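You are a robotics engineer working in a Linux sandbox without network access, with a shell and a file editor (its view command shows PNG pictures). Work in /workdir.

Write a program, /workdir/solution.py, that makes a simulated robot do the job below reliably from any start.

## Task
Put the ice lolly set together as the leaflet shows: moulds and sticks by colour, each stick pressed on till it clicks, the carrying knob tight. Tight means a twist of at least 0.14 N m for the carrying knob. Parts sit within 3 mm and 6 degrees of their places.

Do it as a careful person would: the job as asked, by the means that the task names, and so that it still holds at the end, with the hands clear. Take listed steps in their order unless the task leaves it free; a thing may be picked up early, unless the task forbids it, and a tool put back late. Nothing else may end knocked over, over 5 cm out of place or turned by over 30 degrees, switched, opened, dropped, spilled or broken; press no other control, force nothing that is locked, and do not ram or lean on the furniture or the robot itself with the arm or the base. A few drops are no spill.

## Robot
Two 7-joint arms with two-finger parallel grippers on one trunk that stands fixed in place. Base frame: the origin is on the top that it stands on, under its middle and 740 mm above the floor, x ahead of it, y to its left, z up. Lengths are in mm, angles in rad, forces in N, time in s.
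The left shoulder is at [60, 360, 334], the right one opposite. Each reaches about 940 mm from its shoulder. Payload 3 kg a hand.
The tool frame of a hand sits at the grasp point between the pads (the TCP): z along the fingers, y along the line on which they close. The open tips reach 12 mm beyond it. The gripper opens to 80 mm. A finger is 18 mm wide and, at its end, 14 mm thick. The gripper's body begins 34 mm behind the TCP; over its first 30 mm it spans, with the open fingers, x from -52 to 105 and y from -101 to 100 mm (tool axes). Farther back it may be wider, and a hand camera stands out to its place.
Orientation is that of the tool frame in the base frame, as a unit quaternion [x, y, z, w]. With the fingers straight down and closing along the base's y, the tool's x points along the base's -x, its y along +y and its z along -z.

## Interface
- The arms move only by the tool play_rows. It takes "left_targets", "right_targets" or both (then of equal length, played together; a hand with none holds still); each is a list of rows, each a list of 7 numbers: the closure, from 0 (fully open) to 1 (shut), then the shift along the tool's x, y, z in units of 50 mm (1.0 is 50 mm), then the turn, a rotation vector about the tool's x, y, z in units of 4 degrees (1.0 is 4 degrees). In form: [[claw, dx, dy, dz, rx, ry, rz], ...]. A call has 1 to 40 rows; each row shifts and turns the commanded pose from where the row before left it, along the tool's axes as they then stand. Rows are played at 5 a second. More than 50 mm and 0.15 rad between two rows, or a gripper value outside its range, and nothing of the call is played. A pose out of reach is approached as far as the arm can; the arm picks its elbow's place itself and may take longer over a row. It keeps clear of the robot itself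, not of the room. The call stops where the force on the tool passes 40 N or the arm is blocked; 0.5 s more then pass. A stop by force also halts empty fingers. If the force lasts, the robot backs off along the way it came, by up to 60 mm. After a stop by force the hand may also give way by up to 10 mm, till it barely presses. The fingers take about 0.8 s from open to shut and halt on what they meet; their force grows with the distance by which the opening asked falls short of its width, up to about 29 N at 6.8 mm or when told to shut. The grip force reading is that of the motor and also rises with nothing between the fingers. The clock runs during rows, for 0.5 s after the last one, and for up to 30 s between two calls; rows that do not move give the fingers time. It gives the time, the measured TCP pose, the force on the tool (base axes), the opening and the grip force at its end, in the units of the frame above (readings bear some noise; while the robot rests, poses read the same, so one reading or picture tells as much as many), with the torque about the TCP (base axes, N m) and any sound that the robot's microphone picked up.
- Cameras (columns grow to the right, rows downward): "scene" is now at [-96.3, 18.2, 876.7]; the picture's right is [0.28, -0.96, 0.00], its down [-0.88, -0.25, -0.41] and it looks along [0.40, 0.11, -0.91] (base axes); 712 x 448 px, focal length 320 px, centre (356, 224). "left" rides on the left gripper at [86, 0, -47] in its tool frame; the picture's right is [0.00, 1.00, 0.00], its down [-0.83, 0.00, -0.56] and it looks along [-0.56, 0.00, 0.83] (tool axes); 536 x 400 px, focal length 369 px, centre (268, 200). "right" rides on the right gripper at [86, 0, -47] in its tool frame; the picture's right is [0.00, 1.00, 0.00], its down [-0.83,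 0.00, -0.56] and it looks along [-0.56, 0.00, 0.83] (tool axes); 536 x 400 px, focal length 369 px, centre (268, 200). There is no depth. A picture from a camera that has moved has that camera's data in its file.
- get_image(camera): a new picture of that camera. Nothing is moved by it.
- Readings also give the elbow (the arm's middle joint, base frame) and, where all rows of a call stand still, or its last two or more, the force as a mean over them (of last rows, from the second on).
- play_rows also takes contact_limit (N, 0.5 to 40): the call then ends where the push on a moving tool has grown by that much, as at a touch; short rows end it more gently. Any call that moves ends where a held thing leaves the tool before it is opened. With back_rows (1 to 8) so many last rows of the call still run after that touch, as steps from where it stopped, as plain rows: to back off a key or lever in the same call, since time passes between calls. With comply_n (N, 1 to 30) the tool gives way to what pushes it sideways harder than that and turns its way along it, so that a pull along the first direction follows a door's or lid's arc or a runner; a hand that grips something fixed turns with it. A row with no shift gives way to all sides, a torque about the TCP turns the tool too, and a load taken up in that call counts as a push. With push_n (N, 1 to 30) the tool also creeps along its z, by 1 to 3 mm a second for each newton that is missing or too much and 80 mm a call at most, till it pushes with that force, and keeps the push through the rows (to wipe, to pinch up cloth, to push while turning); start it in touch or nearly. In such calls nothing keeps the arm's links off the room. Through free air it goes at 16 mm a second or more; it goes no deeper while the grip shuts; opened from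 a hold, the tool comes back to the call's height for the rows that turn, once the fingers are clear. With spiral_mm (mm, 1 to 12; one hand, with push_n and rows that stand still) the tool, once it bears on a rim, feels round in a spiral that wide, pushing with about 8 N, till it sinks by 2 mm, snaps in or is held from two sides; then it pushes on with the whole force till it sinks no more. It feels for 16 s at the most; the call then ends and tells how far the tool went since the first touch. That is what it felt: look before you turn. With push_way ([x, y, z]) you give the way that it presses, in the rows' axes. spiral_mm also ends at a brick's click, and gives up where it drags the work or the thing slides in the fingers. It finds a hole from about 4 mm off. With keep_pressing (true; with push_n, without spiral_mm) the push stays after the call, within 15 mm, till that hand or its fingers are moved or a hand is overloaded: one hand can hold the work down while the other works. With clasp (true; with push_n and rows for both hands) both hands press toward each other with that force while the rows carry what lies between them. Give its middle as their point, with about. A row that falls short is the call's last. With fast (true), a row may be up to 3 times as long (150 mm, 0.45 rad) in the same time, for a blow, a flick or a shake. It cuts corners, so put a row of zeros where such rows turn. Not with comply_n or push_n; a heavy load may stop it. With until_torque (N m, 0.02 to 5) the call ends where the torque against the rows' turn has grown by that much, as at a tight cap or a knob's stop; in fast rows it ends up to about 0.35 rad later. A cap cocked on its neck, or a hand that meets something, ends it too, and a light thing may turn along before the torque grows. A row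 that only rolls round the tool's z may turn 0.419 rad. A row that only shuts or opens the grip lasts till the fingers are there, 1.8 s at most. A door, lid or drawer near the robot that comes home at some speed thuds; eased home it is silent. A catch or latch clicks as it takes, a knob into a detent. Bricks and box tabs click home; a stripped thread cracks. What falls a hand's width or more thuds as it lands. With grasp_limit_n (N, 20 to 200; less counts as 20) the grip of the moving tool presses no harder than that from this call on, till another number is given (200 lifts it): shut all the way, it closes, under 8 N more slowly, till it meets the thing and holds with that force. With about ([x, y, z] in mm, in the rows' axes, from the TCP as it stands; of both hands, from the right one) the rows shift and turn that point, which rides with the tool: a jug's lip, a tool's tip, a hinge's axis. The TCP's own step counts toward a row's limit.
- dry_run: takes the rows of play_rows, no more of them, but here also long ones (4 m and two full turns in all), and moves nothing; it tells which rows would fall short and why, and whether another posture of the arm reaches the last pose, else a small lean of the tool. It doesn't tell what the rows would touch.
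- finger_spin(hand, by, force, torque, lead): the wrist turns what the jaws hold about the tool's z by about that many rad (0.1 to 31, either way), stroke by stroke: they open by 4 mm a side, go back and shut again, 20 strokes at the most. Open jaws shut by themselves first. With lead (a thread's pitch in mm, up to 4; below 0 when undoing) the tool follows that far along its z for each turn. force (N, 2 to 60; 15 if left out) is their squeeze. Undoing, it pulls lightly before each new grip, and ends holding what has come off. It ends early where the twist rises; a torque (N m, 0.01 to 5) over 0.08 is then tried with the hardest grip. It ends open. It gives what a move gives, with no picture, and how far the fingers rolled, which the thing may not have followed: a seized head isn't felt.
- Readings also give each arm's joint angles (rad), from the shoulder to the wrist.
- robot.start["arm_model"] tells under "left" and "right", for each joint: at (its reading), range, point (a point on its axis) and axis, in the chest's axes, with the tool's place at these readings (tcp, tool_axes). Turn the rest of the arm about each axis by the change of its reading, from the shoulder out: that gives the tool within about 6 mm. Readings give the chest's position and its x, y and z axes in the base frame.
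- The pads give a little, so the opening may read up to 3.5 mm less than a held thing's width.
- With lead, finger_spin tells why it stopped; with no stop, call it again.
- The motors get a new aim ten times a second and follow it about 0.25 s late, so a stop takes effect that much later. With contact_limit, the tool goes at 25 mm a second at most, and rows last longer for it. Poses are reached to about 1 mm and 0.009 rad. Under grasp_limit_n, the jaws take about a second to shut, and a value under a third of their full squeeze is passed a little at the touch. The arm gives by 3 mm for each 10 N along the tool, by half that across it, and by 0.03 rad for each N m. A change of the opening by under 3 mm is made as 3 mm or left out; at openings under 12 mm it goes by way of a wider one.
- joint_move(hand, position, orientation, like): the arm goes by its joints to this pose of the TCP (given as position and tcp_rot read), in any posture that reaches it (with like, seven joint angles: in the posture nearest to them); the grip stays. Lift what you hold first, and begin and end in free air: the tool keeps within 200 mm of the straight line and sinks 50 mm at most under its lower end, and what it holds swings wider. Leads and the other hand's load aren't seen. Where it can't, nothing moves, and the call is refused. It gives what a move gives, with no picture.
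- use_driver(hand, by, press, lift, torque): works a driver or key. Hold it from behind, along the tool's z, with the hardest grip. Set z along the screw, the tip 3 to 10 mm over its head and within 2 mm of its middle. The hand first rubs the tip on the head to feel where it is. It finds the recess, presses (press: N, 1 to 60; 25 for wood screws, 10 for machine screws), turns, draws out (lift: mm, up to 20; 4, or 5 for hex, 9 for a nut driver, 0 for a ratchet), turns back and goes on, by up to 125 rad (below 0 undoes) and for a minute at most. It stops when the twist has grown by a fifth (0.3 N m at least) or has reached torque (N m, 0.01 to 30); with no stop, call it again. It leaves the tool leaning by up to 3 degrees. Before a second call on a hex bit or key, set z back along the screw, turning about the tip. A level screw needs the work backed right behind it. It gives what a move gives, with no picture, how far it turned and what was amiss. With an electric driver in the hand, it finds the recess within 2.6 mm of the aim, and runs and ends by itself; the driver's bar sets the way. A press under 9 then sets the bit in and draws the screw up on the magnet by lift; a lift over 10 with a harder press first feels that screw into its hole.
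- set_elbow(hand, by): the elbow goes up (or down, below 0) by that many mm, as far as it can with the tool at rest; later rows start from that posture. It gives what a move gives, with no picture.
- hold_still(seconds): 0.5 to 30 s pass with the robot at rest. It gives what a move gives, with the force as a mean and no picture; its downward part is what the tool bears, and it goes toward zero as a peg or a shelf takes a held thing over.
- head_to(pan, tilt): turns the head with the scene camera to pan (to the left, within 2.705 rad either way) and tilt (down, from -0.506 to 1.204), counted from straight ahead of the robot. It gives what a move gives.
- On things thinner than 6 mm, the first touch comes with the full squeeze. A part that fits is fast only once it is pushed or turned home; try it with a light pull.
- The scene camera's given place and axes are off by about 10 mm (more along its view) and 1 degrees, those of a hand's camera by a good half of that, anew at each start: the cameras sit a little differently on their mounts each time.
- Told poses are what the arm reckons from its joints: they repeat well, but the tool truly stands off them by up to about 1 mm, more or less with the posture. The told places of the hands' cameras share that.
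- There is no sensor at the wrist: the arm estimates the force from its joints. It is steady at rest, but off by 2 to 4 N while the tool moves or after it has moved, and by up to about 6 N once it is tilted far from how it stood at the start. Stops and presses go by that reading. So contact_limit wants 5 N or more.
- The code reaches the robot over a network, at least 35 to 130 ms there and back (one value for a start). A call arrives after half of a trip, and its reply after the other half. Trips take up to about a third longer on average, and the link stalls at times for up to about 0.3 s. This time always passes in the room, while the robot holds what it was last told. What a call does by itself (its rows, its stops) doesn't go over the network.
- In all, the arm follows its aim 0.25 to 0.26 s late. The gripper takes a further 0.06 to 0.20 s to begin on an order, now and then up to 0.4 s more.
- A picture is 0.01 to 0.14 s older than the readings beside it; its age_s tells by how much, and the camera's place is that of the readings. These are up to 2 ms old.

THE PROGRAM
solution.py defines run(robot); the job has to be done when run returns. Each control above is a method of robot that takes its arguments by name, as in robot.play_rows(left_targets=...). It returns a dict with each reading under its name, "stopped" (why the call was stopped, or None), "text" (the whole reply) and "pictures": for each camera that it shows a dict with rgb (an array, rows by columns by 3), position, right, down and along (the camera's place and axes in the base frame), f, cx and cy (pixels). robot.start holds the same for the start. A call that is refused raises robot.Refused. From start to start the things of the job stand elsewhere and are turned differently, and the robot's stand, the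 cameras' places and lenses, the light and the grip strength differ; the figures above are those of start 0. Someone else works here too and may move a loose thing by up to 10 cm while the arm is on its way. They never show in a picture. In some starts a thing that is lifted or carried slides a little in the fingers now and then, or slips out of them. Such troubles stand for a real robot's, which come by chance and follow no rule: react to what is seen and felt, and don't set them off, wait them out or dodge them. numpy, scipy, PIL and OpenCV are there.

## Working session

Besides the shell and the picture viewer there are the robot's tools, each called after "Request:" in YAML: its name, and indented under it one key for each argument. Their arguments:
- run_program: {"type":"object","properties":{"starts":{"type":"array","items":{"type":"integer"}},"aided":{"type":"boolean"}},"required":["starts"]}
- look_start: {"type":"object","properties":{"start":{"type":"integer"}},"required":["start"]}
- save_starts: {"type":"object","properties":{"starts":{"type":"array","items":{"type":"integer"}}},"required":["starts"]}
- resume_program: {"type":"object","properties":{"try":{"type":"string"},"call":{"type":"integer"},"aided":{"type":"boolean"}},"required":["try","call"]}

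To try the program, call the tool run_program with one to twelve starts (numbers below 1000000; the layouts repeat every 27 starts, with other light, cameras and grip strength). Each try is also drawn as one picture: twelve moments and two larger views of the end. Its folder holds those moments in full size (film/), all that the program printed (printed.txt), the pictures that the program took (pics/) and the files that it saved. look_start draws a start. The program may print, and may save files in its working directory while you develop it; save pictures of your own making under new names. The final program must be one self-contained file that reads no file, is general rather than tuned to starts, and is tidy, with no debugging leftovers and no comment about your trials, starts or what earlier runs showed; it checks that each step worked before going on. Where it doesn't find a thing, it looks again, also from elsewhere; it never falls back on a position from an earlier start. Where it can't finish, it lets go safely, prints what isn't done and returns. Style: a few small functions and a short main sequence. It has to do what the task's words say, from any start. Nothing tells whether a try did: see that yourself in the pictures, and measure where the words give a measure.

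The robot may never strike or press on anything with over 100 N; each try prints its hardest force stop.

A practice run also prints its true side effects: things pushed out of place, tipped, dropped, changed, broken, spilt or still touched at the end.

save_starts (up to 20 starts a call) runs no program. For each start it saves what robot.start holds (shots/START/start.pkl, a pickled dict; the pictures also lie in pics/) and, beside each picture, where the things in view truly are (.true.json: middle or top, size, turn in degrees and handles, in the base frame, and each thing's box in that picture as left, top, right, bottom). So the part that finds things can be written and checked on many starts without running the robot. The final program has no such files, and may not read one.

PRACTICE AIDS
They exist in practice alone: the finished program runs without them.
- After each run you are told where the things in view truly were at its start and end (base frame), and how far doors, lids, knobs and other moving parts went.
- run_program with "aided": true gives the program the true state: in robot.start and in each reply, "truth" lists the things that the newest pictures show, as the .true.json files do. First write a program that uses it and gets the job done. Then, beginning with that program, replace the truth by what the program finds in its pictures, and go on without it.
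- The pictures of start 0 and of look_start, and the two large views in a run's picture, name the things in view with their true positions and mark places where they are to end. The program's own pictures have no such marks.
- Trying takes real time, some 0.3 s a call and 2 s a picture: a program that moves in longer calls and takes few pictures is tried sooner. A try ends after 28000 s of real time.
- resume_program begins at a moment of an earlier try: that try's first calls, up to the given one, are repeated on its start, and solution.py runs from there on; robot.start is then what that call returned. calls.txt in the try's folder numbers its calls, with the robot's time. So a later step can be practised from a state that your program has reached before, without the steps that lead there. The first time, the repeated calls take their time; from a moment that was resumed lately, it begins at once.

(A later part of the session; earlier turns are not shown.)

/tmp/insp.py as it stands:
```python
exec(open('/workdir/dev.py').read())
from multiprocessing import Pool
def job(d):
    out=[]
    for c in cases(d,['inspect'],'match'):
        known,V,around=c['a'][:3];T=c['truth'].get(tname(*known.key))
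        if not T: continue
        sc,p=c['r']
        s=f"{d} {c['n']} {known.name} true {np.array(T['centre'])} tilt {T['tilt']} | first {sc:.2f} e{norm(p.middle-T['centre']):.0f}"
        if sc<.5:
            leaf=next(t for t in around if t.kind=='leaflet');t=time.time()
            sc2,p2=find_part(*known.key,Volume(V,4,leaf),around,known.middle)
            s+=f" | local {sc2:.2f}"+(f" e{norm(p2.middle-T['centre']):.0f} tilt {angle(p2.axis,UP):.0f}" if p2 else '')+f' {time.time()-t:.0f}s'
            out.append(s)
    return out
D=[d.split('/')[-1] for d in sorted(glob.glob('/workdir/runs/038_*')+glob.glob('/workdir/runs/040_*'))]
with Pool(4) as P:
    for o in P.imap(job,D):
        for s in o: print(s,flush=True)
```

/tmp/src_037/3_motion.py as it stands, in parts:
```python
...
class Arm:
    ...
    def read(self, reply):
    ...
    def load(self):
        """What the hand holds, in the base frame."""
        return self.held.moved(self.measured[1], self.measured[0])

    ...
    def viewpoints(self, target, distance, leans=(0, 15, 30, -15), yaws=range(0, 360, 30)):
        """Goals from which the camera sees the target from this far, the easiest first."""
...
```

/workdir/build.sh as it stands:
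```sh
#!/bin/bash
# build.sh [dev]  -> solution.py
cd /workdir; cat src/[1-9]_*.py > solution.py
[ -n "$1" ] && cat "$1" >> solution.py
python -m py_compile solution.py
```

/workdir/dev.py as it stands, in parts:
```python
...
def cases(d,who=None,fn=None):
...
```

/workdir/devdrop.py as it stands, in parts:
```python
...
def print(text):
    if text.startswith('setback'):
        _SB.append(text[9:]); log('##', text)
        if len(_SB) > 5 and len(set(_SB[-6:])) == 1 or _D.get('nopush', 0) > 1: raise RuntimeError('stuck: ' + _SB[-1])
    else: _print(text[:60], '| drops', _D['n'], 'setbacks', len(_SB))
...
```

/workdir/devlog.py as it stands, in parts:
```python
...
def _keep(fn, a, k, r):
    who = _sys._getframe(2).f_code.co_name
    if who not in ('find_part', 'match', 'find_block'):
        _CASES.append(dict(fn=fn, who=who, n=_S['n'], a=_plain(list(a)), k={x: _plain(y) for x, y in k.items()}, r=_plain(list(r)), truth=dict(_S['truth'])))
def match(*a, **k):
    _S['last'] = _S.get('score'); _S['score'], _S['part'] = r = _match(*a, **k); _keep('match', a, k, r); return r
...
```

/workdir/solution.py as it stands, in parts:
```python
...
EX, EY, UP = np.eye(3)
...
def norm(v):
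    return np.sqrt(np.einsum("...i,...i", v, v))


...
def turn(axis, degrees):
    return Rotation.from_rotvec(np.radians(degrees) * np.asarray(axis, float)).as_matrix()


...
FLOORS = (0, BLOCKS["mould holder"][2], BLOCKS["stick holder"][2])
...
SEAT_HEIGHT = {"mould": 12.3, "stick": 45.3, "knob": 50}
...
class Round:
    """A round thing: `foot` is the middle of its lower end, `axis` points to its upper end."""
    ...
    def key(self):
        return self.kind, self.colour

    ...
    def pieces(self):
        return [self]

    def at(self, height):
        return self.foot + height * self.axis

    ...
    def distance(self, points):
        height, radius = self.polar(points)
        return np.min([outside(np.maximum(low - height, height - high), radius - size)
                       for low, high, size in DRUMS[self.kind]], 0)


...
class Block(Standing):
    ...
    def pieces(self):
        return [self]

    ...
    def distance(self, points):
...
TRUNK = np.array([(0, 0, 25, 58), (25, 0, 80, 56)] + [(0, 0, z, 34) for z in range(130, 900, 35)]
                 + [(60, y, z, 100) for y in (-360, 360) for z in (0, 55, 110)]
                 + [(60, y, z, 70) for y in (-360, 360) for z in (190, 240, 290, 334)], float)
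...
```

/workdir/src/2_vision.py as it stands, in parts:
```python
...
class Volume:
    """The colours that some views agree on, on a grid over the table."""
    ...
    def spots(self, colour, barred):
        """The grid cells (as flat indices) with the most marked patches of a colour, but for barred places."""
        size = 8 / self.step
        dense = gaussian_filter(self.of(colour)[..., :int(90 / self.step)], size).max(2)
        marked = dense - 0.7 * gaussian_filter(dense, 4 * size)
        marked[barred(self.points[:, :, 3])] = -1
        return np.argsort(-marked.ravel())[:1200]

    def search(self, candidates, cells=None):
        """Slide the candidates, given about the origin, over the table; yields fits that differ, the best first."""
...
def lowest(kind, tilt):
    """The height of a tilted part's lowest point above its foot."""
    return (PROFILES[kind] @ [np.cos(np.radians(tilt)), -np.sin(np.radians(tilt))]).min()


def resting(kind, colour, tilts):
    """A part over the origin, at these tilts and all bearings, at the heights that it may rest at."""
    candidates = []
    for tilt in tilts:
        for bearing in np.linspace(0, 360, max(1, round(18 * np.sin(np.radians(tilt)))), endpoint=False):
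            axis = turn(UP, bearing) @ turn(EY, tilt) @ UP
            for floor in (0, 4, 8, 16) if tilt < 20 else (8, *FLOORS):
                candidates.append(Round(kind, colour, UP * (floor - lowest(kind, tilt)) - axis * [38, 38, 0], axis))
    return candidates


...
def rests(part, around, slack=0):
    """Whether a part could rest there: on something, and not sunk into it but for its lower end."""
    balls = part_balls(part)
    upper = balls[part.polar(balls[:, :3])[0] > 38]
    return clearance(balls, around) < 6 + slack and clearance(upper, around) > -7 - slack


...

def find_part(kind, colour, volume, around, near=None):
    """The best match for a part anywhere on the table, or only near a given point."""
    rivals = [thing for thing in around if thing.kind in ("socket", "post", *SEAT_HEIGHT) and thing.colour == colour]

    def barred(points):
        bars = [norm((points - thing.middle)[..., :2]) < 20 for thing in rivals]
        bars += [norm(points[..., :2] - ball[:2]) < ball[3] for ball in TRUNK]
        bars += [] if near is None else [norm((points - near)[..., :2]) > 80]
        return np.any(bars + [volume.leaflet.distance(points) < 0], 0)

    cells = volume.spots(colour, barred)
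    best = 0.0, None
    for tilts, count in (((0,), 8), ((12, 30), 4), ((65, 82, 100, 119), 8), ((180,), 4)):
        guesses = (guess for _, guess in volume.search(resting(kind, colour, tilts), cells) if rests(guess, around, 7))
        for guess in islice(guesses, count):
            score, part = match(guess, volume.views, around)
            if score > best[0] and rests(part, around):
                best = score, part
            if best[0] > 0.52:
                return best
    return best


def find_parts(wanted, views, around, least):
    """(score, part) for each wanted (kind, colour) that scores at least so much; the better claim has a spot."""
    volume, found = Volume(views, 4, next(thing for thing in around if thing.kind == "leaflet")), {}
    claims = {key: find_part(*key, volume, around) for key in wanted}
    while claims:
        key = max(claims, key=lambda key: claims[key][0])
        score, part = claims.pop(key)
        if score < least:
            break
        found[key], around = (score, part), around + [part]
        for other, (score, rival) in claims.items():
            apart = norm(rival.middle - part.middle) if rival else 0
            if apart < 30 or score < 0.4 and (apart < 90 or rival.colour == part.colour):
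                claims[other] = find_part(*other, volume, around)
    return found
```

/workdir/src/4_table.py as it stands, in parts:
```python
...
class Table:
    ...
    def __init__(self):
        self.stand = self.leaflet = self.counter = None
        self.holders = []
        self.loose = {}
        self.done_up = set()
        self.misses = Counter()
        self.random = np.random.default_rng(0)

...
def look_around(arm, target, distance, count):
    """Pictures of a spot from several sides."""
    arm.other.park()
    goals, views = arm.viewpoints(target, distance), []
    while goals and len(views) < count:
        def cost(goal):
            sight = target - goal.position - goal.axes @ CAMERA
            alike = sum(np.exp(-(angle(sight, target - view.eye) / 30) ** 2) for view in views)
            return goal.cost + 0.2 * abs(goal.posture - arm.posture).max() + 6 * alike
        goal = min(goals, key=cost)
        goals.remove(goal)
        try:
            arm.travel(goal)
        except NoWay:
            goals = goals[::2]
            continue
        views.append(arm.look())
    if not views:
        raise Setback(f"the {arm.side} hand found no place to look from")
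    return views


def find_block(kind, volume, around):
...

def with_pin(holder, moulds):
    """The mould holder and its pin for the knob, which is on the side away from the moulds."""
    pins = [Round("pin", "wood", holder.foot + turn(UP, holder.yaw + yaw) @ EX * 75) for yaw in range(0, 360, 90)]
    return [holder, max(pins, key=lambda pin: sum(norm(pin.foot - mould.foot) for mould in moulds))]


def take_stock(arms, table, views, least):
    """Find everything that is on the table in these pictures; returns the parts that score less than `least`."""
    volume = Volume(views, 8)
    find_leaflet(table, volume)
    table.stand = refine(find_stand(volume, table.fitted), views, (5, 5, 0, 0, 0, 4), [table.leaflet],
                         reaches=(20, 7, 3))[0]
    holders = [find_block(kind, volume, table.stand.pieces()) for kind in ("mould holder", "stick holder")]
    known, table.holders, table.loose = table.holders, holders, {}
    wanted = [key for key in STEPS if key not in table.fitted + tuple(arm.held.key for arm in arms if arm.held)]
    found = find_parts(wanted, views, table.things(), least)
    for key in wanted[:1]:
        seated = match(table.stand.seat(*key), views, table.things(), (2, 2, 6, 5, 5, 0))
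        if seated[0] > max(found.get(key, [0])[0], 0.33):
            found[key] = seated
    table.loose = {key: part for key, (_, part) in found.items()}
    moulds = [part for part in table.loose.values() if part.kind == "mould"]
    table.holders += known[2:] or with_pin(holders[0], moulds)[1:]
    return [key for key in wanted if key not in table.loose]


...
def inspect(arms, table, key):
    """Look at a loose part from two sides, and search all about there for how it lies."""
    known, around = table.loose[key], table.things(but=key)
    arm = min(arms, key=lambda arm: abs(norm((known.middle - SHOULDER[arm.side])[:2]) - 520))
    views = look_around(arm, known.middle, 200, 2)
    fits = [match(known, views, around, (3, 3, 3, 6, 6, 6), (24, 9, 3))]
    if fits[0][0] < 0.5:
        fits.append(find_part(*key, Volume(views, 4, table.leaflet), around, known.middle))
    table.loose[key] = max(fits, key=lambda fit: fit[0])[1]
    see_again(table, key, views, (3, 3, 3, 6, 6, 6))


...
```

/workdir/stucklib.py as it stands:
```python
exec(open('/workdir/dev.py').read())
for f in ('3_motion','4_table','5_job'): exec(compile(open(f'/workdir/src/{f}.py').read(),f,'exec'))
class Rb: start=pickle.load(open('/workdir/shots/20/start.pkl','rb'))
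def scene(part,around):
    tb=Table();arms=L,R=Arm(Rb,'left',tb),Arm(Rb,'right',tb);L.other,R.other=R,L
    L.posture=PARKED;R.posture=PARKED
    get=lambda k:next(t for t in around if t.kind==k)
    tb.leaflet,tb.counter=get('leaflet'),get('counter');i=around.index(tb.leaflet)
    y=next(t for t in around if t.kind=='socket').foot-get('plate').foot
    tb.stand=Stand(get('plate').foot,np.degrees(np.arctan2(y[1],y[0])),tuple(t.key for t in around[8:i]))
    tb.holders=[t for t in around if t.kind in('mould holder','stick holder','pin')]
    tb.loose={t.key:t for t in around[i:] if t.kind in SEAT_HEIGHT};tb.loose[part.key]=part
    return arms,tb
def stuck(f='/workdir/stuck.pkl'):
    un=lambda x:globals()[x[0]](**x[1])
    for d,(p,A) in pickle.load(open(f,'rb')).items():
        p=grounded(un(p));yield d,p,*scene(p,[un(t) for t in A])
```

```bash
cd /workdir; cat > /tmp/mk.py <<'E'
import pickle,glob
out={}
for s in (28,45,48):
    C=pickle.load(open(f'/workdir/runs/040_start{s}/cases.pkl','rb'))
    c=[c for c in C if c['who']=='see_again' and c['r'][0]>.3][-1]
    out[f'040_{s}']=(c['r'][1],c['a'][2])
pickle.dump(out,open('/workdir/stuck2.pkl','wb'))
E
python /tmp/mk.py; cat > /tmp/s4.py <<'E'
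exec(open('/workdir/stucklib.py').read())
for d,p,arms,tb in stuck('/workdir/stuck2.pkl'):
    print(d,p.name,p.middle,p.axis)
    if d=='040_48':
        for a in arms:
            for dist in (200,260,320,400): print(a.side,dist,len(a.viewpoints(np.array([139,286,16.]),dist)))
E
python /tmp/s4.py; tail -32 runs/040_start48/log.txt | grep -v '^ ' | cut -c1-200 | head; sed -n 283,300p runs/040_start48/log.txt | cut -c1-200
```

```text
040_28 carrying knob [342.3   25.06  31.12] [ 0.81 -0.56  0.16]
040_45 carrying knob [302.81  -1.33  30.9 ] [ 0.1  -0.98  0.14]
040_48 white mould [149.19 279.78  17.51] [-0.57 -0.8   0.16]
left 200 0
left 260 0
left 320 5
left 400 15
right 200 0
right 260 3
right 320 5
right 400 9
<run_path>.Setback: the right hand found no place to look from

During handling of the above exception, another exception occurred:

Traceback (most recent call last):
RuntimeError: stuck: the right hand found no place to look from

[916  1728] end, cpu 540
[756  1469] !! take the right hand met something on its way
[756  1469] ## setback: the right hand met something on its way
[786  1509] find_block -> leaflet [512.1  33.3   0. ] -0 
[786  1509] find_block -> mould holder [287.6 291.4   0. ] 1 
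[786  1509] find_block -> stick holder [ 290.5 -169.8    0. ] 0 
[786  1509] take_stock -> missing [] stand [206.5  70.6   0. ] 281.4 | err [0.5 0.6] 0.4 
      white mould [136.6 285.9  16.6] 80
      carrying knob [358.5 343.6  30.5] 81
      red mould [293.4 297.4  42.5] 10
      red stick [ 184.5 -291.    23. ] 123 (12s)
[786  1509] advance ======== ('mould', 'white')
[786  1509] !! inspect the right hand found no place to look from
[786  1509] ## setback: the right hand found no place to look from
[812  1555] find_block -> leaflet [512.4  33.8   0. ] -1 
[812  1555] find_block -> mould holder [288.2 291.9   0. ] -89 
[812  1555] find_block -> stick holder [ 290.6 -169.7    0. ] 0 
[812  1555] take_stock -> missing [] stand [206.7  70.9   0. ] 281.4 | err [0.7 0.9] 0.4 
      carrying knob [359.  344.   30.3] 81
```

```bash
cd /workdir; python - <<'E'
import re
p='src/2_vision.py';s=open(p).read()
s=s.replace('''def resting(kind, colour, tilts):
    """A part over the origin, at these tilts and all bearings, at the heights that it may rest at."""
    candidates = []
    for tilt in tilts:
        for bearing in np.linspace(0, 360, max(1, round(18 * np.sin(np.radians(tilt)))), endpoint=False):
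            axis = turn(UP, bearing) @ turn(EY, tilt) @ UP
            for floor in (0, 4, 8, 16) if tilt < 20 else (8, *FLOORS):
                candidates.append(Round(kind, colour, UP * (floor - lowest(kind, tilt)) - axis * [38, 38, 0], axis))
    return candidates
''','''# Ways for a part to rest, as (tilts, heights of its lowest point, how many guesses are worth a close match).
USUAL_POSES = (((0,), (0, 4, 8, 16), 8), ((12, 30), (4, 8, *FLOORS), 5), ((65, 82, 100, 119), (8, *FLOORS), 8),
               ((180,), (8, *FLOORS), 4))
ALL_POSES = [(tilts, range(0, 48, 8), 14) for tilts in ((0,), (15, 30), (45, 60), (75, 90), (105, 120), (150, 180))]


def resting(kind, colour, tilts, floors):
    """A part over the origin, at these tilts and all bearings, with its lowest point at these heights."""
    candidates = []
    for tilt, floor in product(tilts, floors):
        for bearing in np.linspace(0, 360, max(1, round(18 * np.sin(np.radians(tilt)))), endpoint=False):
            axis = turn(UP, bearing) @ turn(EY, tilt) @ UP
            candidates.append(Round(kind, colour, UP * (floor - lowest(kind, tilt)) - axis * [38, 38, 0], axis))
    return candidates
''')
a=s.index('def find_part(');b=s.index('def find_parts(')
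s=s[:a]+'''def best_match(key, volume, around, cells, poses, **options):
    """The best (score, part) for a (kind, colour) that rests in one of these poses over one of these grid cells."""
    best = 0.0, None
    for tilts, floors, count in poses:
        guesses = (guess for _, guess in volume.search(resting(*key, tilts, floors), cells) if rests(guess, around, 7))
        for guess in islice(guesses, count):
            score, part = match(guess, volume.views, around, **options)
            if score > best[0] and rests(part, around):
                best = score, part
            if best[0] > 0.52:
                return best
    return best


def find_part(key, volume, around):
    """The best match for a part anywhere on the table, but for where other things have its colour."""
    rivals = [thing for thing in around if thing.kind in ("socket", "post", *SEAT_HEIGHT) and thing.colour == key[1]]
    points = volume.points[:, :, 3]
    bars = [norm((points - thing.middle)[..., :2]) < 20 for thing in rivals]
    bars += [norm(points[..., :2] - ball[:2]) < ball[3] for ball in TRUNK]
    cells = volume.spots(key[1], np.any(bars + [volume.leaflet.distance(points) < 0], 0))
    return best_match(key, volume, around, cells, USUAL_POSES)


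def find_near(known, volume, around):
    """The best match for a part near where it is known to be, however it may have fallen."""
    cells = np.flatnonzero(norm((volume.points[:, :, 0] - known.middle)[..., :2]) < 75)
    return best_match(known.key, volume, around, cells, ALL_POSES, spread=(4, 4, 4, 9, 9, 9), reaches=(20, 7, 3))


'''+s[b:]
s=s.replace("claims = {key: find_part(*key, volume, around) for key in wanted}","claims = {key: find_part(key, volume, around) for key in wanted}")
s=s.replace("claims[other] = find_part(*other, volume, around)","claims[other] = find_part(other, volume, around)")
s=s.replace("marked[barred(self.points[:, :, 3])] = -1","marked[barred] = -1")
s=s.replace("but for barred places.","but for barred ones.")
open(p,'w').write(s)

p='src/4_table.py';s=open(p).read()
s=s.replace("fits.append(find_part(*key, Volume(views, 4, table.leaflet), around, known.middle))","fits.append(find_near(known, Volume(views, 4, table.leaflet), around))")
s=s.replace('''    goals, views = arm.viewpoints(target, distance), []
''','''    goals, views = [], []
    for farther in (1, 1.4, 1.9):
        if len(goals) < 3 * count:
            goals += [replace(goal, cost=goal.cost + 3 * farther) for goal in arm.viewpoints(target, farther * distance)]
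''')
s=s.replace('''def with_pin(holder, moulds):
    """The mould holder and its pin for the knob, which is on the side away from the moulds."""
    pins = [Round("pin", "wood", holder.foot + turn(UP, holder.yaw + yaw) @ EX * 75) for yaw in range(0, 360, 90)]
    return [holder, max(pins, key=lambda pin: sum(norm(pin.foot - mould.foot) for mould in moulds))]
''','''def find_pin(table, holder):
    """The mould holder's pin for the knob: on the side away from the moulds, or on the same side as before."""
    pins = [Round("pin", "wood", holder.foot + turn(UP, holder.yaw + yaw) @ EX * 75) for yaw in range(0, 360, 90)]
    if table.pin_offset is None:
        moulds = [part for part in table.loose.values() if part.kind == "mould"]
        table.pin_offset = max(pins, key=lambda pin: sum(norm(pin.foot - m.foot) for m in moulds)).foot - holder.foot
    return min(pins, key=lambda pin: norm(pin.foot - holder.foot - table.pin_offset))
''')
s=s.replace('''    holders = [find_block(kind, volume, table.stand.pieces()) for kind in ("mould holder", "stick holder")]
    known, table.holders, table.loose = table.holders, holders, {}
''','''    table.holders = [find_block(kind, volume, table.stand.pieces()) for kind in ("mould holder", "stick holder")]
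    table.loose = {}
''')
s=s.replace('''    moulds = [part for part in table.loose.values() if part.kind == "mould"]
    table.holders += known[2:] or with_pin(holders[0], moulds)[1:]
''','''    table.holders.append(find_pin(table, table.holders[0]))
''')
s=s.replace("self.stand = self.leaflet = self.counter = None","self.stand = self.leaflet = self.counter = self.pin_offset = None")
open(p,'w').write(s)
E
sed -i "s/'find_part', 'match', 'find_block'/'best_match', 'match', 'find_block'/" devlog.py
./build.sh; awk 'length>120' solution.py; sed -i 's/find_part(\*known.key,Volume(V,4,leaf),around,known.middle)/find_near(known,Volume(V,4,leaf),around)/; s#glob.glob(./workdir/runs/038_\*.)+##; s/Pool(4)/Pool(2)/' /tmp/insp.py; OMP_NUM_THREADS=1 python /tmp/insp.py | cut -c1-150
```

```text
            goals += [replace(goal, cost=goal.cost + 3 * farther) for goal in arm.viewpoints(target, farther * distance)]
    """The best Grasp: one to put the part in from, else to hand it over, else just to lay it down elsewhere; or None."""
040_start28 618 purple stick true [502. -90.  18.] tilt 65 | first 0.50 e1 | local 0.47 e0 tilt 62 5s
040_start28 832 carrying knob true [342.  25.  27.] tilt 81 | first 0.22 e37 | local 0.53 e2 tilt 80 2s
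040_start28 897 carrying knob true [342.  25.  27.] tilt 81 | first 0.23 e37 | local 0.56 e2 tilt 81 2s
040_start33 167 purple mould true [356.  26.  70.] tilt 9 | first 0.21 e17 | local 0.60 e2 tilt 9 0s
040_start33 207 purple mould true [356.  26.  70.] tilt 9 | first 0.25 e19 | local 0.57 e2 tilt 8 0s
040_start33 250 purple mould true [356.  26.  70.] tilt 9 | first 0.22 e16 | local 0.59 e2 tilt 9 0s
040_start33 290 purple mould true [356.  26.  70.] tilt 9 | first 0.23 e18 | local 0.60 e2 tilt 9 0s
040_start33 332 purple mould true [356.  26.  70.] tilt 9 | first 0.19 e23 | local 0.62 e2 tilt 9 0s
040_start36 409 white mould true [229.  52.  49.] tilt 33 | first 0.18 e10 | local 0.51 e2 tilt 33 6s
040_start36 455 white mould true [232.  31.  41.] tilt 57 | first 0.22 e41 | local 0.19 e49 tilt 168 6s
040_start36 492 white mould true [232.  31.  41.] tilt 57 | first 0.20 e40 | local 0.24 e25 tilt 35 6s
040_start36 614 white mould true [232.  31.  41.] tilt 57 | first 0.19 e40 | local 0.20 e45 tilt 92 6s
040_start36 651 white mould true [232.  31.  41.] tilt 57 | first 0.21 e40 | local 0.22 e27 tilt 122 6s
040_start36 688 white mould true [232.  31.  41.] tilt 57 | first 0.21 e40 | local 0.22 e30 tilt 126 6s
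040_start36 725 white mould true [232.  31.  41.] tilt 57 | first 0.20 e41 | local 0.21 e31 tilt 127 6s
040_start36 762 white mould true [232.  31.  41.] tilt 57 | first 0.21 e41 | local 0.23 e31 tilt 126 6s
040_start38 402 green stick true [197. 225.  24.] tilt 119 | first 0.00 e78 | local 0.50 e0 tilt 119 5s
040_start45 154 yellow mould true [205. 392.  16.] tilt 83 | first 0.25 e5 | local 0.62 e3 tilt 83 2s
040_start45 504 green stick true [ 275. -484.   24.] tilt 119 | first 0.22 e7 | local 0.62 e2 tilt 119 3s
040_start45 812 carrying knob true [302.  -3.  27.] tilt 82 | first 0.39 e2 | local 0.21 e18 tilt 67 5s
040_start45 854 carrying knob true [302.  -3.  27.] tilt 82 | first 0.44 e3 | local 0.26 e23 tilt 125 5s
040_start48 99 blue mould true [291. 240.  37.] tilt 52 | first 0.21 e10 | local 0.51 e1 tilt 52 5s
040_start48 301 blue mould true [384. -67.  16.] tilt 83 | first 0.46 e3 | local 0.46 e3 tilt 83 5s
040_start48 566 white mould true [150. 259.  23.] tilt 98 | first 0.49 e2 | local 0.49 e2 tilt 98 5s
040_start48 603 white mould true [141. 266.  16.] tilt 83 | first 0.43 e2 | local 0.44 e6 tilt 89 5s
040_start48 641 white mould true [141. 266.  16.] tilt 83 | first 0.48 e3 | local 0.48 e3 tilt 85 5s
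040_start48 677 white mould true [126. 258.  16.] tilt 83 | first 0.44 e3 | local 0.40 e5 tilt 87 3s
040_start48 720 white mould true [147. 281.  16.] tilt 83 | first 0.46 e5 | local 0.45 e6 tilt 79 3s
040_start48 752 white mould true [147. 281.  16.] tilt 83 | first 0.44 e4 | local 0.43 e5 tilt 83 3s
```

```bash
cd /workdir; python - <<'E'
p='src/4_table.py';s=open(p).read()
s=s.replace('''    for farther in (1, 1.4, 1.9):
        if len(goals) < 3 * count:
            goals += [replace(goal, cost=goal.cost + 3 * farther) for goal in arm.viewpoints(target, farther * distance)]
''','''    for farther in (1, 1.4, 1.9):
        if len(goals) < count:
            goals += arm.viewpoints(target, farther * distance)
''')
open(p,'w').write(s)
p='src/5_job.py';s=open(p).read()
s=s.replace('"""The best Grasp: one to put the part in from, else to hand it over, else just to lay it down elsewhere; or None."""','"""The best Grasp: to put the part in, else to hand it over, else just to lay it down elsewhere; or None."""')
open(p,'w').write(s)
E
./build.sh devlog.py; awk 'length>120' src/*.py; rm -rf /tmp/src_041; cp -r src /tmp/src_041
```

```text
(no output)
```

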